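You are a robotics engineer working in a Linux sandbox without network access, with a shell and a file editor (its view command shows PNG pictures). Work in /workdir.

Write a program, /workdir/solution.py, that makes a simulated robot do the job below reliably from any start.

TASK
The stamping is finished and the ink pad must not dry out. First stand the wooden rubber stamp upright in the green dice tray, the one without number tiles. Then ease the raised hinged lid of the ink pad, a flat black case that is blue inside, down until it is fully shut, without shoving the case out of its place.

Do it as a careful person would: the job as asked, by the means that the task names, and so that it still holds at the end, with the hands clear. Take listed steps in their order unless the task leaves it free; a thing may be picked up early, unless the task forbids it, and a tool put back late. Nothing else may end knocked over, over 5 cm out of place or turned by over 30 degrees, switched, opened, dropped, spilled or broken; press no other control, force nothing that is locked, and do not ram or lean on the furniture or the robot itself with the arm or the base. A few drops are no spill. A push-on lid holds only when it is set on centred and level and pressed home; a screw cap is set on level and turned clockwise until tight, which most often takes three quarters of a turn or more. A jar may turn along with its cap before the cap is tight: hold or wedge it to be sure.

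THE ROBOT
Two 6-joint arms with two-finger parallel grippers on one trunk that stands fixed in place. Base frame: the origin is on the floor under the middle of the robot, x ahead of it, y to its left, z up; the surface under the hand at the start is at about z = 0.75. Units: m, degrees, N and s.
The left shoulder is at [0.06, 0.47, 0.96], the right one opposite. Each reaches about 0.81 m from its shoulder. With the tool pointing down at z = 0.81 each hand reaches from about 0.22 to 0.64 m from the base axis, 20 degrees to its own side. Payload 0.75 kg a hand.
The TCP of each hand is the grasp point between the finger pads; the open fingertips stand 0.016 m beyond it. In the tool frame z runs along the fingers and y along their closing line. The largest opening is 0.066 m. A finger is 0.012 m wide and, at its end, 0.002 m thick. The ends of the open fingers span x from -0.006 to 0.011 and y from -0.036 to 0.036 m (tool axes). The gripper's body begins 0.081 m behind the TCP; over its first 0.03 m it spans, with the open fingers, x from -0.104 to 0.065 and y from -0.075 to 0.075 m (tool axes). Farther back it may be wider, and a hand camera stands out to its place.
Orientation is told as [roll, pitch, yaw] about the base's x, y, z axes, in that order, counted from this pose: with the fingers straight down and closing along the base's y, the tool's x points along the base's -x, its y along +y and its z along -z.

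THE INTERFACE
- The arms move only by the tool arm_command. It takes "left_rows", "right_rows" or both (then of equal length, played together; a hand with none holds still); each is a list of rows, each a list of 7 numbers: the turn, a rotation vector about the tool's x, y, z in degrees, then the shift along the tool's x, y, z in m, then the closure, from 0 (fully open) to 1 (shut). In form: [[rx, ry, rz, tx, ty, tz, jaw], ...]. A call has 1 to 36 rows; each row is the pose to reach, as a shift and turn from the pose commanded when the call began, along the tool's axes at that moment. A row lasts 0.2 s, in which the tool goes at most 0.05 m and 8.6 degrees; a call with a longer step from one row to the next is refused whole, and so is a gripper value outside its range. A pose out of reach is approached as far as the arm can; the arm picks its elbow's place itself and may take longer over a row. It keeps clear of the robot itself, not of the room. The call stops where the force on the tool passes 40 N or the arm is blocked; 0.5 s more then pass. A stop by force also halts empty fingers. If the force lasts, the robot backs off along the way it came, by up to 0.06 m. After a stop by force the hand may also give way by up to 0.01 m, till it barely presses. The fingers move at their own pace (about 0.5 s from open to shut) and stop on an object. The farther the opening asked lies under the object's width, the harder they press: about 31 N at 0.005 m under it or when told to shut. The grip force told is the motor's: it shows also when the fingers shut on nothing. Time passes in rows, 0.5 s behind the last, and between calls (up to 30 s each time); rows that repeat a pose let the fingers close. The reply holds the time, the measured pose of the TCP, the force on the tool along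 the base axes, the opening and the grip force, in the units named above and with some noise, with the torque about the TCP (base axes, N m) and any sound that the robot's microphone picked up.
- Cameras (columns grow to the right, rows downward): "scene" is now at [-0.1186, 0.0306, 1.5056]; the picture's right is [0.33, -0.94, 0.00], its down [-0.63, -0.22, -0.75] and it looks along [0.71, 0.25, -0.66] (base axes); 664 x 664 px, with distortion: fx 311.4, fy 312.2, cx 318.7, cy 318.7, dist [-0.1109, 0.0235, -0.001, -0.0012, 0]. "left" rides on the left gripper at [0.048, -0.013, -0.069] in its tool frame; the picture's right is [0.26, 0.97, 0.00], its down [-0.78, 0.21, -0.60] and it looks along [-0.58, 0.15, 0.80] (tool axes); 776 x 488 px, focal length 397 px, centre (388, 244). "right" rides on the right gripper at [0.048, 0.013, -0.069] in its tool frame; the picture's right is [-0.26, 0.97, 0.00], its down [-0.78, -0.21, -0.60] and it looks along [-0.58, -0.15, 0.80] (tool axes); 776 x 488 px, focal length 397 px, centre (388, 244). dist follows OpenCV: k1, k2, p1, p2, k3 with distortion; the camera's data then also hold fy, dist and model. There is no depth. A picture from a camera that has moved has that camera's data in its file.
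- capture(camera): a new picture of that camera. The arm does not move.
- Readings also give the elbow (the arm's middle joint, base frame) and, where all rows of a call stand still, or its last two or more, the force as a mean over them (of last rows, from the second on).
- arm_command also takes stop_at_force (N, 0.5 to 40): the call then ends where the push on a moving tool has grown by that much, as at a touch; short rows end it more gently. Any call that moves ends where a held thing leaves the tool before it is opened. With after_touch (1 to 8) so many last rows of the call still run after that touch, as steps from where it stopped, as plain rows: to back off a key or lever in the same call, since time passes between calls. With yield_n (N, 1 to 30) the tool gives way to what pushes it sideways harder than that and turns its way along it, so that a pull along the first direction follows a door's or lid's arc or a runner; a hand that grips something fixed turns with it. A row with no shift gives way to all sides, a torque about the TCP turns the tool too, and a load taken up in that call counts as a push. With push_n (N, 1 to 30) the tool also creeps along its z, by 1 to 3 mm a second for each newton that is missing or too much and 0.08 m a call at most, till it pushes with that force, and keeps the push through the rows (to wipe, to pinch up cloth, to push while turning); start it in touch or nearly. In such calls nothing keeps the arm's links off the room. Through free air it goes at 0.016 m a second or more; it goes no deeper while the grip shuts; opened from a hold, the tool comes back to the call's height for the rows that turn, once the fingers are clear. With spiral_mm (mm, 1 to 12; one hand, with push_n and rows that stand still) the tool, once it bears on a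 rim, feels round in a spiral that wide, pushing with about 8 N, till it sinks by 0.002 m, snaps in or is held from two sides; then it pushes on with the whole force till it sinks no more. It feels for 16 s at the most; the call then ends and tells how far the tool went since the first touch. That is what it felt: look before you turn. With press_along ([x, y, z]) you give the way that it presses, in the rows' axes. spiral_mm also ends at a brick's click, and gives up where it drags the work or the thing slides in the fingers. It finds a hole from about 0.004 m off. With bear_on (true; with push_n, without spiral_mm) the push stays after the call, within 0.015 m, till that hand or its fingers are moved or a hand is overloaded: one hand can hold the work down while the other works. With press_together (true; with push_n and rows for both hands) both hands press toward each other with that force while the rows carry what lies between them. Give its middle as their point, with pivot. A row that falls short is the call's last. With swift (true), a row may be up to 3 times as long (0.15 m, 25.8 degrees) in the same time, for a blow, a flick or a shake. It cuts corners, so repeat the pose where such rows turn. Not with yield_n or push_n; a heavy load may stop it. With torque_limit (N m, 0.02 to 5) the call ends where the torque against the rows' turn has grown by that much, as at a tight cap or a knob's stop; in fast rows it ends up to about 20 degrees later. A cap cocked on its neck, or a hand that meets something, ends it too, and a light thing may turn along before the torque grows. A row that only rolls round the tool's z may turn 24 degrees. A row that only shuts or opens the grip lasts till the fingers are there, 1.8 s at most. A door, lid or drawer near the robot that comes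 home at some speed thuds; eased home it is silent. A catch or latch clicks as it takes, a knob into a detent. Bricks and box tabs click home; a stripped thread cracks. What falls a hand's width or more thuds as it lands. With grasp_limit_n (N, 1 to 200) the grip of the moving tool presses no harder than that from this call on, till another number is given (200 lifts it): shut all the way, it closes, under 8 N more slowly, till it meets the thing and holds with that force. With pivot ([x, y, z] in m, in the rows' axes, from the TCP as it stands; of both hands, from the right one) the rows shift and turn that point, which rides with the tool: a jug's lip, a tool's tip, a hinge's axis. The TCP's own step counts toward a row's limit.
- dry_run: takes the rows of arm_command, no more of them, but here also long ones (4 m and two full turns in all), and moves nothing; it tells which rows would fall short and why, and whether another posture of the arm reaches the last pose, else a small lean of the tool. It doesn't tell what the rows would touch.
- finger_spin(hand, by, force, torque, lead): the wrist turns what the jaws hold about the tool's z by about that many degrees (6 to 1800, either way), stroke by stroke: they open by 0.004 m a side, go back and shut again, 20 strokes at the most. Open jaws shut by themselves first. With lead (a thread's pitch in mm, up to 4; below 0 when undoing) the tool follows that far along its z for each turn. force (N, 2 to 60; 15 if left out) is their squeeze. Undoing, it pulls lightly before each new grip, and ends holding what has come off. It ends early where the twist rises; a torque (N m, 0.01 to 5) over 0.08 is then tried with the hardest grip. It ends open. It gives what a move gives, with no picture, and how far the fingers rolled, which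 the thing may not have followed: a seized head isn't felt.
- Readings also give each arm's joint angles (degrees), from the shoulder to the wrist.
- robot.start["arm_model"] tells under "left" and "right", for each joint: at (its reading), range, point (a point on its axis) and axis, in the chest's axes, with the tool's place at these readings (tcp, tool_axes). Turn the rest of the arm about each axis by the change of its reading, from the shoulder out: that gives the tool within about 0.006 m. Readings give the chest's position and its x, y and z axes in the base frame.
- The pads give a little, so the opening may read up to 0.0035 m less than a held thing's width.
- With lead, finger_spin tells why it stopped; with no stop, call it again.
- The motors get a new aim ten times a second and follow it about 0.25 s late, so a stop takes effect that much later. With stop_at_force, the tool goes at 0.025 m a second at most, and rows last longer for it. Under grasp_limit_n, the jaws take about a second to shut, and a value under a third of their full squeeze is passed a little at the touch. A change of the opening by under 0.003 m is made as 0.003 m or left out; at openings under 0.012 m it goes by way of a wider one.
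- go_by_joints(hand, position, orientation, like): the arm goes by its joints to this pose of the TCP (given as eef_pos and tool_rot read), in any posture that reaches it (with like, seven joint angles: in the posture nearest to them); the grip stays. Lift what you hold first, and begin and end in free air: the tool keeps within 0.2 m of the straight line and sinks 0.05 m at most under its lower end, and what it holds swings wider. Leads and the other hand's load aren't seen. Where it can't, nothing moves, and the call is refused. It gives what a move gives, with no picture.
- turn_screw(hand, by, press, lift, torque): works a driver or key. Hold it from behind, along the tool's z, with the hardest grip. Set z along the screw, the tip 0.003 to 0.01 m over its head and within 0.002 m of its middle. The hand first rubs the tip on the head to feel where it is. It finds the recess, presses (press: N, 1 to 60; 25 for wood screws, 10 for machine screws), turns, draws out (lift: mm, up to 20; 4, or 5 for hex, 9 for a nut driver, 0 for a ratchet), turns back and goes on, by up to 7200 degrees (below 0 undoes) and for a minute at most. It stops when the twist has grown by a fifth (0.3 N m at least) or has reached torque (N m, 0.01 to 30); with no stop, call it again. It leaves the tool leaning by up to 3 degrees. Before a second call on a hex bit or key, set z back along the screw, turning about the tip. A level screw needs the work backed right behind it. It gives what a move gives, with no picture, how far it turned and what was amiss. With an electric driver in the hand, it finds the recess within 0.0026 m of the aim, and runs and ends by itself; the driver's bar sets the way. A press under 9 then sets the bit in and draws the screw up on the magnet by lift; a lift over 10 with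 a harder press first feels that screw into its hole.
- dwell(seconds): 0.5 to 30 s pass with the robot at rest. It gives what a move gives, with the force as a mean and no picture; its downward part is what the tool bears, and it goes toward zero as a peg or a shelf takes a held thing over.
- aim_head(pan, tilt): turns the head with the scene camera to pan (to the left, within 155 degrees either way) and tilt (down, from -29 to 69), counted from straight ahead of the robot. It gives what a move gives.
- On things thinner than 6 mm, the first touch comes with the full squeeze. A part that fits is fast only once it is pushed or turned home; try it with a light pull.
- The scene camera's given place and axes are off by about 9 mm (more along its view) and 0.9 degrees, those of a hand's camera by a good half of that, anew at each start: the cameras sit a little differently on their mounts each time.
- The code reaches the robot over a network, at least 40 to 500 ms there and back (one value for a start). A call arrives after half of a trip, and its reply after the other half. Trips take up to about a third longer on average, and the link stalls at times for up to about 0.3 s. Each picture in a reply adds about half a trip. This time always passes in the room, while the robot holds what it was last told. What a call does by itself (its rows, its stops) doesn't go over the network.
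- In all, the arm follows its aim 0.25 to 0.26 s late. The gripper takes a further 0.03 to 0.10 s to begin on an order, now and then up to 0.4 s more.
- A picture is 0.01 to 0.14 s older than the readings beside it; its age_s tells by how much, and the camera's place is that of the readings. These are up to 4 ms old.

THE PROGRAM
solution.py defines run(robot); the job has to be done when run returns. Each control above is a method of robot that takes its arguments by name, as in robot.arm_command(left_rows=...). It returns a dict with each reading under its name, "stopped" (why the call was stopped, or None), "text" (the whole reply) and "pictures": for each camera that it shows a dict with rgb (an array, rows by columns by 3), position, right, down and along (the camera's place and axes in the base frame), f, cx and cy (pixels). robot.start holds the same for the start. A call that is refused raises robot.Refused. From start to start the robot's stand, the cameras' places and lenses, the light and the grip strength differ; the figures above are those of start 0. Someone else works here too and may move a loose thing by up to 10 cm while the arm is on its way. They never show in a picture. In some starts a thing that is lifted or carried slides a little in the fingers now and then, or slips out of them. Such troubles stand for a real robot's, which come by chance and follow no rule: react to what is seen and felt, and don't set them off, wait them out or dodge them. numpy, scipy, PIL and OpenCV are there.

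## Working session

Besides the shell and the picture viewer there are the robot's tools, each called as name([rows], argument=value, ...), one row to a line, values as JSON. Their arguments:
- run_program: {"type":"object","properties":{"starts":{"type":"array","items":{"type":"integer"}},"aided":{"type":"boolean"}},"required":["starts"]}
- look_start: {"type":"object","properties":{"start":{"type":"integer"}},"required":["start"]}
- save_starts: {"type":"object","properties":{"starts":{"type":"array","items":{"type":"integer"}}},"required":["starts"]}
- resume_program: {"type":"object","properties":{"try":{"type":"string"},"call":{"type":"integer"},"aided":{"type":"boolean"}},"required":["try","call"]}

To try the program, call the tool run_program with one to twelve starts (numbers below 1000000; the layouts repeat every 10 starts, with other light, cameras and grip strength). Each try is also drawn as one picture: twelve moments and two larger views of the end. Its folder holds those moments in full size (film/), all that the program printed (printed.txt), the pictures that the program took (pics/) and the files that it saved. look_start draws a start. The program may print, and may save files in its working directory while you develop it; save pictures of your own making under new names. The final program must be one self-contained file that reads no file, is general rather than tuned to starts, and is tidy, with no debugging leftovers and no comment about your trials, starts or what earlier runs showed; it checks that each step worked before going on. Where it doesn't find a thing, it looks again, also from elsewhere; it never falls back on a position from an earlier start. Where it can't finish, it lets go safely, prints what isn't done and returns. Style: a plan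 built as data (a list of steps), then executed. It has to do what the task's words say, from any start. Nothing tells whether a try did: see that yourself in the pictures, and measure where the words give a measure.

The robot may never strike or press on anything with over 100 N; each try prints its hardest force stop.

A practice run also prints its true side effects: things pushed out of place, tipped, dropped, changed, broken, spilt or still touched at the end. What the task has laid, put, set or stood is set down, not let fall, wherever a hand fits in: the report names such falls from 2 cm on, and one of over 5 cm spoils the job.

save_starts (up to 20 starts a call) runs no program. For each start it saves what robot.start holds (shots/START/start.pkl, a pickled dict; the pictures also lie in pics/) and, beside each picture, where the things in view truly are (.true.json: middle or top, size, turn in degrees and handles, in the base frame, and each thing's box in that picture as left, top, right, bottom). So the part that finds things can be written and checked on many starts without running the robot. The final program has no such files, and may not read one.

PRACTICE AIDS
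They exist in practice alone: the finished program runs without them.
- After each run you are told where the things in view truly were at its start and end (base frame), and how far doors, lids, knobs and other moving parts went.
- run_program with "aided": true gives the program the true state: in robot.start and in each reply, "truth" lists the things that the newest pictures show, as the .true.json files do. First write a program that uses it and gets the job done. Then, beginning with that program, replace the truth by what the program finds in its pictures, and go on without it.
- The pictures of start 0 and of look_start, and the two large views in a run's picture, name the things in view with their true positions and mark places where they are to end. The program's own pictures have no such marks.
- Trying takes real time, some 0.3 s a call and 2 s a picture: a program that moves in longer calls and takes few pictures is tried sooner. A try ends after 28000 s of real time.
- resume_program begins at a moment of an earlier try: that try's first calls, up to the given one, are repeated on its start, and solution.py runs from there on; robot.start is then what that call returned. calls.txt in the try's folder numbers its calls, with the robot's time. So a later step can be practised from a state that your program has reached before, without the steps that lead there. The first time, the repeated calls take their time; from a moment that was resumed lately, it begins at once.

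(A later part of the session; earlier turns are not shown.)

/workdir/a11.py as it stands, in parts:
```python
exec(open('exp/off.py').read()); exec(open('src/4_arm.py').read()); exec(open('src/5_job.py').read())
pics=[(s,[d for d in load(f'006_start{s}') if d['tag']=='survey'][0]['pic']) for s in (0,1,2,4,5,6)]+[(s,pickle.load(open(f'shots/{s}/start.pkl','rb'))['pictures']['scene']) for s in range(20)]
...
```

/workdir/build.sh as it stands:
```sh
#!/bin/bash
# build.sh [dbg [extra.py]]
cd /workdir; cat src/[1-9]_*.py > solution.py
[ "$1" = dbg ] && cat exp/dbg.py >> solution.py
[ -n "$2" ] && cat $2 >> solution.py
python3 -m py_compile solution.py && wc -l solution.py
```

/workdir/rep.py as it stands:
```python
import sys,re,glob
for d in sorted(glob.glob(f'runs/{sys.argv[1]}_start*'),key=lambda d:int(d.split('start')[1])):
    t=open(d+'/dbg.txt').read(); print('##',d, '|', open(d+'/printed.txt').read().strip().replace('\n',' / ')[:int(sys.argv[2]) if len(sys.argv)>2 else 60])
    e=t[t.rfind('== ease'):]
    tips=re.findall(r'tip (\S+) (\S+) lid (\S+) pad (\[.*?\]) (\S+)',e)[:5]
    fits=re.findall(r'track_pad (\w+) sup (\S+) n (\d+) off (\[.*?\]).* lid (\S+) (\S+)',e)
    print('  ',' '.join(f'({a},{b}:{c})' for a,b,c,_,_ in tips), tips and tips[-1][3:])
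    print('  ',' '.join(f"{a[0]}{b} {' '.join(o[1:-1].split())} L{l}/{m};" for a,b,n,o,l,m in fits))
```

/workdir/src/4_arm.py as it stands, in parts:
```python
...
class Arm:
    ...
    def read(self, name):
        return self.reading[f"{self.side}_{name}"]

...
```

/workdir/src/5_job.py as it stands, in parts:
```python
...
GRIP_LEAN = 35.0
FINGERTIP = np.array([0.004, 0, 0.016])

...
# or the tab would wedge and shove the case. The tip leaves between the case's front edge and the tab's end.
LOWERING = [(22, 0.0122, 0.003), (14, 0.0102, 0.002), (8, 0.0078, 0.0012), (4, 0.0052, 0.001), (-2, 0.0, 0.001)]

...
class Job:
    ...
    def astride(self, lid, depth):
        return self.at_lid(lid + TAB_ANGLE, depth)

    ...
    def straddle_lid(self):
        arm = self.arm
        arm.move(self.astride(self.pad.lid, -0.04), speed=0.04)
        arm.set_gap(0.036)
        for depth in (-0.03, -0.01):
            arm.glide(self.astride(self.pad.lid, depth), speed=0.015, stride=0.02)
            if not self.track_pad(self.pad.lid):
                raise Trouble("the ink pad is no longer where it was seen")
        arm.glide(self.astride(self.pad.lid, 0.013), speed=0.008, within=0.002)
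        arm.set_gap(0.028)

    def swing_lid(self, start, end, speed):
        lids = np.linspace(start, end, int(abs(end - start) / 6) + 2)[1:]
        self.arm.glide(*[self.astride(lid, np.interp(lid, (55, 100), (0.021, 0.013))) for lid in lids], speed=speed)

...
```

run_program(starts=[20,21,22,23,24,11,25,26], aided=true)

```text
start 20: the program ran to its end; ended at 222 s after 112 calls; force stops 0; side effects: none; picture: runs/014_start20/film.png
truly, at the start (base frame, m): rubber stamp middle [0.37, -0.04, 0.801], turned 0.0 degrees; dice tray top [0.4, 0.17, 0.756], turned -2.0 degrees; ink pad lid middle [0.37, 0.014, 0.792], turned to 111.3 degrees (shut 0.0, open 150.0); dice tray middle [0.4, 0.17, 0.769], turned 0.0 degrees; ink pad middle [0.37, -0.04, 0.756], turned 0.0 degrees; folded card leaf middle [0.651, 0.303, 0.764], turned to 0.6 degrees (shut -50.0, open 120.0); pen cap middle [0.651, 0.274, 0.756], turned 77.0 degrees; blue die middle [0.661, 0.177, 0.759], turned -83.0 degrees; blue die middle [0.662, 0.158, 0.759], turned -86.0 degrees; folded card middle [0.658, 0.301, 0.75], turned -104.0 degrees; black sketch pen middle [0.659, 0.331, 0.755], turned 77.0 degrees; dice tower middle [0.38, -0.51, 0.865], turned -90.0 degrees; card box right tab middle [0.724, -0.106, 0.76], turned to 80.0 degrees (shut 90.0, open 95.0); playing card middle [0.757, 0.166, 0.771], turned -83.0 degrees; playing card middle [0.756, 0.166, 0.77], turned -83.0 degrees; playing card middle [0.756, 0.166, 0.769], turned -83.0 degrees
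truly, at the end (base frame, m): rubber stamp middle [0.362, 0.146, 0.795], turned 7.0 degrees; ink pad lid middle [0.37, -0.037, 0.764], turned to -0.0 degrees (shut 0.0, open 150.0); ink pad middle [0.37, -0.037, 0.756], turned 0.0 degrees; dice tray middle [0.4, 0.17, 0.769], turned 0.0 degrees; blue die middle [0.662, 0.158, 0.759], turned -86.0 degrees; card box tongue middle [0.744, -0.086, 0.769], turned to -7.0 degrees (shut 0.0, open 95.0); blue die middle [0.661, 0.177, 0.759], turned -83.0 degrees; card box middle [0.774, -0.127, 0.76], turned -144.0 degrees; pen cap middle [0.651, 0.274, 0.756], turned 77.0 degrees; dice tower middle [0.38, -0.51, 0.865], turned -90.0 degrees; playing card middle [0.755, 0.167, 0.761], turned -83.0 degrees; playing card middle [0.756, 0.166, 0.765], turned -83.0 degrees; playing card middle [0.756, 0.166, 0.77], turned -83.0 degrees; playing card middle [0.756, 0.166, 0.769], turned -83.0 degrees; playing card middle [0.756, 0.166, 0.764], turned -83.0 degrees; playing card middle [0.756, 0.167, 0.762], turned -83.0 degrees
truly, parts that move: ink pad lid turns from 0 (shut) to 150 (open) degrees: 111.3 at the start, -0 to 111.3 on the way, -0 at the end; folded card leaf turns from -50 (shut) to 120 (open) degrees: 0.6 at the start, 0.6 to 0.6 on the way, 0.6 at the end; card box right tab turns from 90 (shut) to 95 (open) degrees: 80 at the start, 80 to 80 on the way, 80 at the end; card box tongue turns from 0 (shut) to 95 (open) degrees: -7 at the start, -7 to -7 on the way, -7 at the end; card box flap turns from 0 (shut) to 90 (open) degrees: 37 at the start, 37 to 37 on the way, 37 at the end
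# heard ease the lid down thud 221.6
SLIP 3.1/8.3/6.4 ['4.3/11.9/6.9', '2.3/10.6/5.2', '1.0/10.2/-0.0']
The stamp stands in the tray and the ink pad is shut.

start 21: the program ran to its end; ended at 222 s after 113 calls; force stops 0; side effects: none; picture: runs/014_start21/film.png
truly, at the start (base frame, m): rubber stamp middle [0.32, -0.09, 0.801], turned 0.0 degrees; dice tray top [0.35, 0.12, 0.756], turned -2.0 degrees; ink pad lid middle [0.32, -0.036, 0.792], turned to 111.3 degrees (shut 0.0, open 150.0); dice tray middle [0.35, 0.12, 0.769], turned 0.0 degrees; ink pad middle [0.32, -0.09, 0.756], turned 0.0 degrees; dice tower middle [0.33, -0.56, 0.865], turned -90.0 degrees; card box right tab middle [0.674, -0.156, 0.76], turned to 80.0 degrees (shut 90.0, open 95.0); card box tongue middle [0.694, -0.136, 0.769], turned to -7.0 degrees (shut 0.0, open 95.0); blue die middle [0.612, 0.108, 0.759], turned -86.0 degrees; blue die middle [0.611, 0.127, 0.759], turned -83.0 degrees
truly, at the end (base frame, m): rubber stamp middle [0.388, 0.136, 0.795], turned 7.0 degrees; dice tray top [0.35, 0.12, 0.756], turned -2.0 degrees; ink pad lid middle [0.321, -0.087, 0.764], turned to -0.0 degrees (shut 0.0, open 150.0); ink pad middle [0.321, -0.087, 0.756], turned 1.0 degrees; dice tray middle [0.35, 0.12, 0.769], turned 0.0 degrees; blue die middle [0.612, 0.108, 0.759], turned -86.0 degrees; card box tongue middle [0.694, -0.136, 0.769], turned to -7.0 degrees (shut 0.0, open 95.0); blue die middle [0.611, 0.127, 0.759], turned -83.0 degrees; card box middle [0.724, -0.177, 0.76], turned -144.0 degrees; pen cap middle [0.601, 0.224, 0.756], turned 77.0 degrees; dice tower middle [0.33, -0.56, 0.865], turned -90.0 degrees; playing card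 middle [0.707, 0.116, 0.771], turned -83.0 degrees
truly, parts that move: ink pad lid turns from 0 (shut) to 150 (open) degrees: 111.3 at the start, -0 to 111.3 on the way, -0 at the end; card box right tab turns from 90 (shut) to 95 (open) degrees: 80 at the start, 80 to 80 on the way, 80 at the end; card box tongue turns from 0 (shut) to 95 (open) degrees: -7 at the start, -7 to -7 on the way, -7 at the end; card box flap turns from 0 (shut) to 90 (open) degrees: 37 at the start, 37 to 37 on the way, 37 at the end; folded card leaf turns from -50 (shut) to 120 (open) degrees: 0.6 at the start, 0.6 to 0.6 on the way, 0.6 at the end
# heard ease the lid down thud 222.4
SLIP 3.7/8.2/5.8 ['2.7/11.1/6.8', '0.9/9.2/4.3', '0.5/9.1/-0.0']
The stamp stands in the tray and the ink pad is shut.

start 22: the program ran to its end; ended at 233 s after 111 calls; force stops 0; side effects: none; picture: runs/014_start22/film.png
truly, at the start (base frame, m): rubber stamp middle [0.37, -0.14, 0.801], turned 0.0 degrees; dice tray top [0.4, 0.07, 0.756], turned -2.0 degrees; ink pad lid middle [0.37, -0.086, 0.792], turned to 111.3 degrees (shut 0.0, open 150.0); dice tray middle [0.4, 0.07, 0.769], turned 0.0 degrees; ink pad middle [0.37, -0.14, 0.756], turned 0.0 degrees; dice tower middle [0.38, -0.61, 0.865], turned -90.0 degrees; blue die middle [0.661, 0.077, 0.759], turned -83.0 degrees; pen cap middle [0.65, 0.174, 0.756], turned 77.0 degrees; blue die middle [0.662, 0.058, 0.759], turned -86.0 degrees; folded card leaf middle [0.651, 0.203, 0.764], turned to 0.6 degrees (shut -50.0, open 120.0); folded card middle [0.658, 0.201, 0.75], turned -104.0 degrees; black sketch pen middle [0.659, 0.231, 0.755], turned 77.0 degrees; card box right tab middle [0.724,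 -0.206, 0.76], turned to 80.0 degrees (shut 90.0, open 95.0); card box tongue middle [0.744, -0.186, 0.769], turned to -7.0 degrees (shut 0.0, open 95.0); card box flap middle [0.743, -0.185, 0.758], turned to 37.0 degrees (shut 0.0, open 90.0)
truly, at the end (base frame, m): rubber stamp middle [0.421, 0.086, 0.795], turned 9.0 degrees; dice tray top [0.4, 0.07, 0.756], turned -2.0 degrees; ink pad lid middle [0.371, -0.137, 0.764], turned to -0.0 degrees (shut 0.0, open 150.0); ink pad middle [0.371, -0.137, 0.756], turned 1.0 degrees; dice tray middle [0.4, 0.07, 0.769], turned 0.0 degrees; blue die middle [0.662, 0.058, 0.759], turned -86.0 degrees; card box tongue middle [0.744, -0.186, 0.769], turned to -7.0 degrees (shut 0.0, open 95.0); blue die middle [0.661, 0.077, 0.759], turned -83.0 degrees; card box middle [0.774, -0.227, 0.76], turned -144.0 degrees; pen cap middle [0.65, 0.174, 0.756], turned 77.0 degrees; playing card middle [0.756, 0.066, 0.765], turned -83.0 degrees; playing card middle [0.756, 0.066, 0.77], turned -83.0 degrees; playing card middle [0.756, 0.066, 0.769], turned -83.0 degrees; playing card middle [0.755, 0.067, 0.761], turned -83.0 degrees; playing card middle [0.757, 0.066, 0.771], turned -83.0 degrees; dice tower middle [0.38, -0.61, 0.865], turned -90.0 degrees
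truly, parts that move: ink pad lid turns from 0 (shut) to 150 (open) degrees: 111.3 at the start, -0 to 111.3 on the way, -0 at the end; folded card leaf turns from -50 (shut) to 120 (open) degrees: 0.6 at the start, 0.6 to 0.6 on the way, 0.6 at the end; card box right tab turns from 90 (shut) to 95 (open) degrees: 80 at the start, 80 to 80 on the way, 80 at the end; card box tongue turns from 0 (shut) to 95 (open) degrees: -7 at the start, -7 to -7 on the way, -7 at the end; card box flap turns from 0 (shut) to 90 (open) degrees: 37 at the start, 37 to 37 on the way, 37 at the end
# heard ease the lid down thud 232.7
SLIP 7.8/13.2/10.5 ['3.7/10.5/7.4', '2.7/9.7/5.3', '2.4/10.1/-0.0']
The stamp stands in the tray and the ink pad is shut.

start 23: the program ran to its end; ended at 232 s after 115 calls; force stops 0; side effects: none; picture: runs/014_start23/film.png
truly, at the start (base frame, m): rubber stamp middle [0.37, -0.09, 0.801], turned 0.0 degrees; dice tray top [0.4, 0.12, 0.756], turned -2.0 degrees; ink pad lid middle [0.37, -0.036, 0.792], turned to 111.3 degrees (shut 0.0, open 150.0); dice tray middle [0.4, 0.12, 0.769], turned 0.0 degrees; ink pad middle [0.37, -0.09, 0.756], turned 0.0 degrees; blue die middle [0.662, 0.108, 0.759], turned -86.0 degrees; blue die middle [0.661, 0.127, 0.759], turned -83.0 degrees; pen cap middle [0.651, 0.224, 0.756], turned 77.0 degrees; folded card leaf middle [0.651, 0.253, 0.764], turned to 0.6 degrees (shut -50.0, open 120.0)
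truly, at the end (base frame, m): rubber stamp middle [0.411, 0.122, 0.795], turned 8.0 degrees; dice tray top [0.4, 0.12, 0.756], turned -2.0 degrees; ink pad lid middle [0.37, -0.088, 0.764], turned to -0.0 degrees (shut 0.0, open 150.0); ink pad middle [0.37, -0.087, 0.756], turned 1.0 degrees; dice tray middle [0.4, 0.12, 0.769], turned 0.0 degrees; blue die middle [0.662, 0.108, 0.759], turned -86.0 degrees; card box tongue middle [0.744, -0.136, 0.769], turned to -7.0 degrees (shut 0.0, open 95.0); blue die middle [0.661, 0.127, 0.759], turned -83.0 degrees; card box middle [0.774, -0.177, 0.76], turned -144.0 degrees; pen cap middle [0.651, 0.224, 0.756], turned 77.0 degrees; dice tower middle [0.38, -0.56, 0.865], turned -90.0 degrees; playing card middle [0.757, 0.116, 0.771], turned -83.0 degrees
truly, parts that move: ink pad lid turns from 0 (shut) to 150 (open) degrees: 111.3 at the start, -0 to 111.3 on the way, -0 at the end; folded card leaf turns from -50 (shut) to 120 (open) degrees: 0.6 at the start, 0.6 to 0.6 on the way, 0.6 at the end; card box right tab turns from 90 (shut) to 95 (open) degrees: 80 at the start, 80 to 80 on the way, 80 at the end; card box tongue turns from 0 (shut) to 95 (open) degrees: -7 at the start, -7 to -7 on the way, -7 at the end; card box flap turns from 0 (shut) to 90 (open) degrees: 37 at the start, 37 to 37 on the way, 37 at the end
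# heard ease the lid down thud 231.9
SLIP 4.9/9.8/7.9 ['0.7/10.4/6.3', '-0.5/10.2/6.3', '-1.4/9.8/-0.0']
The stamp stands in the tray and the ink pad is shut.

start 24: the program ran to its end; ended at 228 s after 112 calls; force stops 0; side effects: none; picture: runs/014_start24/film.png
truly, at the start (base frame, m): rubber stamp middle [0.37, -0.04, 0.801], turned 0.0 degrees; dice tray top [0.4, 0.17, 0.756], turned -2.0 degrees; ink pad lid middle [0.37, 0.014, 0.792], turned to 111.3 degrees (shut 0.0, open 150.0); dice tray middle [0.4, 0.17, 0.769], turned 0.0 degrees; ink pad middle [0.37, -0.04, 0.756], turned 0.0 degrees; blue die middle [0.662, 0.158, 0.759], turned -86.0 degrees; blue die middle [0.661, 0.177, 0.759], turned -83.0 degrees; pen cap middle [0.651, 0.274, 0.756], turned 77.0 degrees; folded card leaf middle [0.651, 0.303, 0.764], turned to 0.6 degrees (shut -50.0, open 120.0); folded card middle [0.658, 0.301, 0.75], turned -104.0 degrees; black sketch pen middle [0.659, 0.331, 0.755], turned 77.0 degrees; playing card middle [0.757, 0.166, 0.771], turned -83.0 degrees; playing card middle [0.756, 0.166, 0.77], turned -83.0 degrees; playing card middle [0.756, 0.166, 0.765], turned -83.0 degrees; playing card middle [0.756, 0.167, 0.762], turned -83.0 degrees; playing card middle [0.755, 0.167, 0.761], turned -83.0 degrees
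truly, at the end (base frame, m): rubber stamp middle [0.369, 0.156, 0.795], turned 6.0 degrees; dice tray top [0.4, 0.17, 0.756], turned -2.0 degrees; ink pad lid middle [0.371, -0.037, 0.764], turned to -0.0 degrees (shut 0.0, open 150.0); ink pad middle [0.371, -0.036, 0.756], turned 1.0 degrees; dice tray middle [0.4, 0.17, 0.769], turned 0.0 degrees; blue die middle [0.662, 0.158, 0.759], turned -86.0 degrees; card box tongue middle [0.744, -0.086, 0.769], turned to -7.0 degrees (shut 0.0, open 95.0); blue die middle [0.661, 0.177, 0.759], turned -83.0 degrees; card box middle [0.774, -0.127, 0.76], turned -144.0 degrees; pen cap middle [0.651, 0.274, 0.756], turned 77.0 degrees; dice tower middle [0.38, -0.51, 0.865], turned -90.0 degrees; playing card middle [0.756, 0.166, 0.765], turned -83.0 degrees; playing card middle [0.756, 0.166, 0.77], turned -83.0 degrees; playing card middle [0.756, 0.167, 0.762], turned -83.0 degrees; playing card middle [0.755, 0.167, 0.761], turned -83.0 degrees; playing card middle [0.757, 0.166, 0.771], turned -83.0 degrees
truly, parts that move: ink pad lid turns from 0 (shut) to 150 (open) degrees: 111.3 at the start, -0 to 111.3 on the way, -0 at the end; folded card leaf turns from -50 (shut) to 120 (open) degrees: 0.6 at the start, 0.6 to 0.6 on the way, 0.6 at the end; card box right tab turns from 90 (shut) to 95 (open) degrees: 80 at the start, 80 to 80 on the way, 80 at the end; card box tongue turns from 0 (shut) to 95 (open) degrees: -7 at the start, -7 to -7 on the way, -7 at the end; card box flap turns from 0 (shut) to 90 (open) degrees: 37 at the start, 37 to 37 on the way, 37 at the end
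# heard ease the lid down thud 227.7
SLIP 4.0/8.0/6.9 ['2.8/10.2/5.9', '2.8/10.8/6.4', '-1.3/8.5/-0.0']
The stamp stands in the tray and the ink pad is shut.

start 11: the program ran to its end; ended at 221 s after 111 calls; force stops 0; side effects: none; picture: runs/014_start11/film.png
truly, at the start (base frame, m): rubber stamp middle [0.32, -0.09, 0.801], turned 0.0 degrees; dice tray top [0.35, 0.12, 0.756], turned -2.0 degrees; ink pad lid middle [0.32, -0.036, 0.792], turned to 111.3 degrees (shut 0.0, open 150.0); dice tray middle [0.35, 0.12, 0.769], turned 0.0 degrees; blue die middle [0.611, 0.127, 0.759], turned -82.0 degrees; blue die middle [0.612, 0.108, 0.759], turned -85.0 degrees; pen cap middle [0.6, 0.224, 0.756], turned 77.0 degrees; folded card leaf middle [0.601, 0.253, 0.764], turned to 0.6 degrees (shut -50.0, open 120.0); dice tower middle [0.33, -0.56, 0.865], turned -90.0 degrees; folded card middle [0.608, 0.251, 0.75], turned -104.0 degrees; ink pad middle [0.32, -0.09, 0.756], turned 0.0 degrees; black sketch pen middle [0.609, 0.281, 0.755], turned 77.0 degrees; playing card middle [0.707, 0.116, 0.771], turned -83.0 degrees; playing card middle [0.706, 0.116, 0.77], turned -83.0 degrees; playing card middle [0.706, 0.116, 0.769], turned -83.0 degrees; playing card middle [0.706, 0.116, 0.766], turned -83.0 degrees
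truly, at the end (base frame, m): rubber stamp middle [0.376, 0.14, 0.795], turned 9.0 degrees; dice tray top [0.35, 0.12, 0.756], turned -2.0 degrees; ink pad lid middle [0.321, -0.087, 0.764], turned to -0.0 degrees (shut 0.0, open 150.0); ink pad middle [0.321, -0.086, 0.756], turned 1.0 degrees; dice tray middle [0.35, 0.12, 0.769], turned 0.0 degrees; blue die middle [0.612, 0.108, 0.759], turned -85.0 degrees; card box flap middle [0.693, -0.135, 0.758], turned to 37.0 degrees (shut 0.0, open 90.0); card box tongue middle [0.694, -0.136, 0.769], turned to -7.0 degrees (shut 0.0, open 95.0); blue die middle [0.611, 0.127, 0.759], turned -82.0 degrees; card box middle [0.724, -0.177, 0.76], turned -144.0 degrees; pen cap middle [0.6, 0.224, 0.756], turned 77.0 degrees; dice tower middle [0.33, -0.56, 0.865], turned -90.0 degrees; playing card middle [0.705, 0.117, 0.761], turned -83.0 degrees; playing card middle [0.706, 0.117, 0.765], turned -83.0 degrees; playing card middle [0.706, 0.116, 0.77], turned -83.0 degrees; playing card middle [0.706, 0.116, 0.769], turned -83.0 degrees
truly, parts that move: ink pad lid turns from 0 (shut) to 150 (open) degrees: 111.3 at the start, -0 to 111.3 on the way, -0 at the end; folded card leaf turns from -50 (shut) to 120 (open) degrees: 0.6 at the start, 0.6 to 0.6 on the way, 0.6 at the end; card box tongue turns from 0 (shut) to 95 (open) degrees: -7 at the start, -7 to -7 on the way, -7 at the end; card box flap turns from 0 (shut) to 90 (open) degrees: 37 at the start, 37 to 37 on the way, 37 at the end; card box right tab turns from 90 (shut) to 95 (open) degrees: 80 at the start, 80 to 80 on the way, 80 at the end
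# heard ease the lid down thud 220.7
SLIP 4.8/10.1/5.7 ['4.6/11.0/5.3', '2.3/9.4/2.3', '3.0/10.8/-0.0']
The stamp stands in the tray and the ink pad is shut.

start 25: the program ran to its end; ended at 250 s after 108 calls; force stops 0; side effects: none; picture: runs/014_start25/film.png
truly, at the start (base frame, m): rubber stamp middle [0.32, -0.09, 0.801], turned 0.0 degrees; dice tray top [0.35, 0.12, 0.756], turned -2.0 degrees; ink pad lid middle [0.32, -0.036, 0.792], turned to 111.3 degrees (shut 0.0, open 150.0); dice tray middle [0.35, 0.12, 0.769], turned 0.0 degrees; dice tower middle [0.33, -0.56, 0.865], turned -90.0 degrees; ink pad middle [0.32, -0.09, 0.756], turned 0.0 degrees; blue die middle [0.612, 0.108, 0.759], turned -86.0 degrees; blue die middle [0.611, 0.127, 0.759], turned -83.0 degrees; pen cap middle [0.601, 0.224, 0.756], turned 77.0 degrees; folded card leaf middle [0.601, 0.253, 0.764], turned to 0.6 degrees (shut -50.0, open 120.0); folded card middle [0.608, 0.251, 0.75], turned -104.0 degrees; card box tongue middle [0.694, -0.136, 0.769], turned to -7.0 degrees (shut 0.0, open 95.0); black sketch pen middle [0.609, 0.281, 0.755], turned 77.0 degrees; playing card middle [0.707, 0.116, 0.771], turned -83.0 degrees; playing card middle [0.706, 0.116, 0.77], turned -83.0 degrees; card box middle [0.724, -0.177, 0.76], turned -144.0 degrees
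truly, at the end (base frame, m): rubber stamp middle [0.381, 0.128, 0.795], turned 9.0 degrees; dice tray top [0.35, 0.12, 0.756], turned -2.0 degrees; ink pad lid middle [0.32, -0.085, 0.764], turned to -0.0 degrees (shut 0.0, open 150.0); ink pad middle [0.32, -0.085, 0.756], turned 1.0 degrees; dice tray middle [0.35, 0.12, 0.769], turned 0.0 degrees; blue die middle [0.612, 0.108, 0.759], turned -86.0 degrees; card box tongue middle [0.694, -0.136, 0.769], turned to -7.0 degrees (shut 0.0, open 95.0); blue die middle [0.611, 0.127, 0.759], turned -83.0 degrees; card box middle [0.724, -0.177, 0.76], turned -144.0 degrees; pen cap middle [0.601, 0.224, 0.756], turned 77.0 degrees; dice tower middle [0.33, -0.56, 0.865], turned -90.0 degrees; playing card middle [0.705, 0.117, 0.761], turned -83.0 degrees; playing card middle [0.706, 0.116, 0.765], turned -83.0 degrees; playing card middle [0.706, 0.116, 0.77], turned -83.0 degrees; playing card middle [0.706, 0.116, 0.769], turned -83.0 degrees; playing card middle [0.705, 0.117, 0.761], turned -83.0 degrees
truly, parts that move: ink pad lid turns from 0 (shut) to 150 (open) degrees: 111.3 at the start, -0 to 111.3 on the way, -0 at the end; folded card leaf turns from -50 (shut) to 120 (open) degrees: 0.6 at the start, 0.6 to 0.6 on the way, 0.6 at the end; card box tongue turns from 0 (shut) to 95 (open) degrees: -7 at the start, -7 to -7 on the way, -7 at the end; dice cage turns from 0 (shut) to 180 (open) degrees: 0 at the start, 0 to 0 on the way, 0 at the end; card box right tab turns from 90 (shut) to 95 (open) degrees: 80 at the start, 80 to 80 on the way, 80 at the end; card box flap turns from 0 (shut) to 90 (open) degrees: 37 at the start, 37 to 37 on the way, 37 at the end
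# heard ease the lid down thud 249.6
SLIP 5.2/9.1/6.4 ['4.6/12.2/7.8', '3.4/11.6/5.3', '2.9/11.0/-0.0']
The stamp stands in the tray and the ink pad is shut.

start 26: the program ran to its end; ended at 223 s after 111 calls; force stops 0; side effects: none; picture: runs/014_start26/film.png
truly, at the start (base frame, m): rubber stamp middle [0.37, -0.14, 0.801], turned 0.0 degrees; dice tray top [0.4, 0.07, 0.756], turned -2.0 degrees; ink pad lid middle [0.37, -0.086, 0.792], turned to 111.3 degrees (shut 0.0, open 150.0); ink pad middle [0.37, -0.14, 0.756], turned 0.0 degrees; dice tray middle [0.4, 0.07, 0.769], turned 0.0 degrees; dice tower middle [0.38, -0.61, 0.865], turned -90.0 degrees; card box right tab middle [0.724, -0.206, 0.76], turned to 80.0 degrees (shut 90.0, open 95.0); card box tongue middle [0.744, -0.186, 0.769], turned to -7.0 degrees (shut 0.0, open 95.0); card box flap middle [0.743, -0.185, 0.758], turned to 37.0 degrees (shut 0.0, open 90.0)
truly, at the end (base frame, m): rubber stamp middle [0.438, 0.068, 0.795], turned 11.0 degrees; dice tray top [0.4, 0.07, 0.756], turned -2.0 degrees; ink pad lid middle [0.37, -0.138, 0.764], turned to -0.0 degrees (shut 0.0, open 150.0); ink pad middle [0.37, -0.137, 0.756], turned 1.0 degrees; dice tray middle [0.4, 0.07, 0.769], turned 0.0 degrees; blue die middle [0.662, 0.058, 0.759], turned -86.0 degrees; card box flap middle [0.743, -0.185, 0.758], turned to 37.0 degrees (shut 0.0, open 90.0); card box tongue middle [0.744, -0.186, 0.769], turned to -7.0 degrees (shut 0.0, open 95.0); blue die middle [0.661, 0.077, 0.759], turned -83.0 degrees; card box middle [0.774, -0.227, 0.76], turned -144.0 degrees; pen cap middle [0.65, 0.174, 0.756], turned 77.0 degrees; dice tower middle [0.38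, -0.61, 0.865], turned -90.0 degrees; playing card middle [0.757, 0.066, 0.771], turned -83.0 degrees
truly, parts that move: ink pad lid turns from 0 (shut) to 150 (open) degrees: 111.3 at the start, -0 to 111.4 on the way, -0 at the end; card box right tab turns from 90 (shut) to 95 (open) degrees: 80 at the start, 80 to 80 on the way, 80 at the end; card box tongue turns from 0 (shut) to 95 (open) degrees: -7 at the start, -7 to -7 on the way, -7 at the end; card box flap turns from 0 (shut) to 90 (open) degrees: 37 at the start, 37 to 37 on the way, 37 at the end; folded card leaf turns from -50 (shut) to 120 (open) degrees: 0.6 at the start, 0.6 to 0.6 on the way, 0.6 at the end
# heard ease the lid down thud 222.8
SLIP 5.9/11.2/7.0 ['1.2/10.5/6.2', '0.8/10.7/6.4', '-0.6/10.5/-0.0']
The stamp stands in the tray and the ink pad is shut.
```

```bash
cd /workdir && cat a17.py; grep -n "nudge" runs/014_start24/dbg.txt | tail -12 | cut -c1-170
```

```text
exec(open('exp/off.py').read()); exec(open('src/4_arm.py').read())
np.set_printoptions(precision=2, suppress=True, linewidth=200, sign=' ')
L=load2(sys.argv[1]); a,b=int(sys.argv[2]),int(sys.argv[3])
class R: start=L[0][4]
arm=Arm(R,'right'); U=[0,1,3,4,5,6]
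for i,(kind,step,name,kw,rep) in enumerate(L):
    if kind=='call' and name=='arm_command' and 'right_rows' in kw:
        r=np.array(kw['right_rows'][-1]); before=arm.measured
        arm.commanded=arm.commanded@Pose(r[3:6],turn(r[:3])); arm.reading=rep
        if a<=i+1<=b:
            Ji=np.linalg.pinv(arm.jacobian(),rcond=1e-4)
            print(i+1,len(kw['right_rows']),'moved',(Ji@before.twist_to(arm.measured))[U],'lead',(Ji@arm.measured.twist_to(arm.commanded))[U],'F',rep.get('right_mean force'))
74:    nudge 107 173.4 [-0.4 -0.4  1. ] [ 0.   0.2 -0. ] sh -0.05 -1.68 tip 43.4 41.4 lid 54.5 pad [0.37, -0.04, 0.756] 0.0
75:    nudge 108 177.9 [-0.1 -0.6 -1.4] [ 0.2 -0.2 -0.1] sh 0.00 -1.68 tip 49.3 34.4 lid 40.0 pad [0.37, -0.04, 0.756] 0.0
76:    nudge 109 181.5 [-0.7 -0.6 -1.6] [ 0.1 -0.1 -0.1] sh 0.04 -1.68 tip 54.7 29.1 lid 33.7 pad [0.37, -0.04, 0.756] 0.0
79:    nudge 116 192.5 [0.6 0.8 3.8] [0.2 0.1 0. ] sh 0.35 -1.68 tip 65.8 23.1 lid 22.2 pad [0.37, -0.039, 0.756] 0.0
81:    nudge 120 201.9 [1.2 1.1 1.8] [ 0.1 -0.  -0.1] sh 0.37 -1.68 tip 70.2 13.3 lid 13.9 pad [0.37, -0.039, 0.756] 0.0
83:    nudge 123 208.2 [-0.2  0.1  0.8] [-0.  -0.1 -0.2] sh 0.53 -1.68 tip 73.4 9.0 lid 8.9 pad [0.371, -0.039, 0.756] 0.0
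84:    nudge 124 210.4 [ 0.1 -0.9 -1.7] [-0.1 -0.1 -0. ] sh 0.53 -1.68 tip 74.9 7.4 lid 6.9 pad [0.371, -0.039, 0.756] 0.0
85:    nudge 125 214.9 [-1.3 -2.6 -1.8] [-0.4  0.1 -0.2] sh 0.53 -1.59 tip 77.1 8.0 lid 3.9 pad [0.371, -0.039, 0.756] 0.0
86:    nudge 126 219.9 [-1.  -0.7  0.1] [0.1 0.1 0.1] sh 0.53 -1.59 tip 75.4 10.5 lid 5.2 pad [0.371, -0.037, 0.756] 1.0
87:    nudge 127 222.6 [-0.7  0.   0.2] [0.2 0.  0.1] sh 0.53 -1.59 tip 75.0 11.3 lid 5.9 pad [0.371, -0.037, 0.756] 1.0
88:    nudge 128 225.0 [-0.2  0.5  0.3] [0.3 0.  0.1] sh 0.53 -1.59 tip 74.8 12.1 lid 6.4 pad [0.371, -0.036, 0.756] 1.0
89:    nudge 129 227.7 [ 1.2 -1.3 -0. ] [-0.3 -0.1 -0.3] sh 0.53 -1.56 tip 77.3 12.6 lid -0.0 pad [0.371, -0.036, 0.756] 1.0
```

```bash
cd /workdir && python3 a17.py 014_start24 116 129; echo;  python3 a17.py 014_start22 113 126 
```

```text
116 17 moved [ 0.13  0.19  0.06 -1.67 -0.6   0.9 ] lead [ 0.2   0.36  0.68  0.18 -0.65 -0.31] F [-1.27, -1.51, 4.09]
119 36 moved [-0.35  0.87  0.9   1.66 -1.61 -2.32] lead [-0.19  0.45  0.92  0.6  -0.53 -0.78] F None
120 2 moved [-0.04  0.04  0.01  0.11  0.06 -0.1 ] lead [-0.15  0.42  0.91  0.49 -0.6  -0.69] F [2.63, 2.97, 4.91]
123 26 moved [-0.31  0.43  0.44  0.9  -0.55 -1.31] lead [-0.24  0.55  0.71  0.6  -0.36 -0.93] F [2.55, 3.48, 5.08]
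124 8 moved [-0.2   0.12  0.17  0.37 -0.06 -0.76] lead [-0.15  0.43  0.53  0.27 -0.22 -0.33] F [3.12, 3.55, 4.52]
125 19 moved [-0.   -0.34  0.36 -0.59  0.2   0.76] lead [-0.13 -1.6   0.29  0.75 -0.22 -0.94] F [-0.49, -0.53, -8.27]
126 22 moved [-0.08 -0.18 -0.05  0.89  0.15 -1.01] lead [-0.07 -1.44  0.12 -0.01 -0.24 -0.09] F [-1.83, -0.44, -6.0]
127 10 moved [ 0.02 -0.07 -0.02  0.02 -0.05 -0.02] lead [-0.05 -1.34  0.02 -0.3  -0.12  0.19] F [2.53, 2.82, -7.13]
128 9 moved [-0.06 -0.05 -0.06  0.08  0.08 -0.09] lead [-0.01 -1.3  -0.01 -0.66 -0.06  0.56] F [-0.11, 0.83, -6.25]
129 10 moved [-0.06 -0.12 -0.15 -1.58  0.25  1.67] lead [ 0.06 -1.57  0.13  0.57 -0.16 -0.78] F [1.53, 1.57, -7.85]

113 4 moved [-0.    0.16 -0.04 -0.4   0.02  0.33] lead [ 0.04  0.35  0.49  0.8  -0.11 -0.36] F [-3.95, -2.25, 3.12]
114 4 moved [-0.04  0.04  0.07  0.48  0.06 -0.51] lead [ 0.07  0.3   0.42  0.32 -0.16  0.14] F [2.48, 1.28, 4.18]
115 4 moved [-0.03 -0.04  0.19  0.51 -0.29 -0.16] lead [ 0.11  0.34  0.23 -0.18  0.13  0.29] F [3.67, 1.89, 4.26]
118 17 moved [-0.24  0.25  0.58 -0.63 -0.69 -0.44] lead [ 0.14  0.54  0.56  0.55 -0.52 -0.39] F [2.0, 0.78, 4.76]
121 28 moved [-0.47  0.79  0.94  2.52 -1.37 -3.15] lead [ 0.01  0.59  0.48  0.3  -0.27 -0.29] F [2.53, 1.44, 6.06]
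124 22 moved [-0.38  0.61  0.26  0.97 -0.21 -1.49] lead [-0.04  0.53  0.39  0.33 -0.44 -0.27] F [-0.5, 0.17, 5.64]
125 19 moved [-0.13 -0.2  -0.41  0.28 -0.22 -0.26] lead [-0.01 -1.58  0.05 -0.07 -0.22  0.07] F [3.25, 2.14, -8.56]
126 23 moved [-0.06 -0.37  0.56 -0.33 -0.52  0.07] lead [-0.   -1.38  0.28 -0.05  0.12  0.24] F [11.49, 7.61, -8.48]
```

```bash
cd /workdir && python3 - <<'EOF'
s=open('src/5_job.py').read()
s=s.replace("FINGERTIP = np.array([0.004, 0, 0.016])","FINGERTIP = np.array([0.004, 0, 0.019])  # as far as a fingertip bears")
s=s.replace("LOWERING = [(22, 0.0122, 0.003), (14, 0.0102, 0.002), (8, 0.0078, 0.0012), (4, 0.0052, 0.001), (-2, 0.0, 0.001)]",
"LOWERING = [(22, 0.0135, 0.003), (14, 0.0093, 0.002), (9, 0.006, 0.0012), (-3, 0.0015, 0.001)]")
s=s.replace("for depth in (-0.03, -0.01):","for depth in (-0.027, -0.007):").replace("self.astride(self.pad.lid, -0.04)","self.astride(self.pad.lid, -0.037)")
s=s.replace("self.astride(self.pad.lid, 0.013)","self.astride(self.pad.lid, 0.016)").replace("(0.021, 0.013)","(0.024, 0.016)")
open('src/5_job.py','w').write(s)
s=open('rep.py').read()
s=s.replace("e)[:5]","e)[:5]")
open('rep.py','w').write(s)
EOF
./build.sh dbg
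```

```text
1035 solution.py
```

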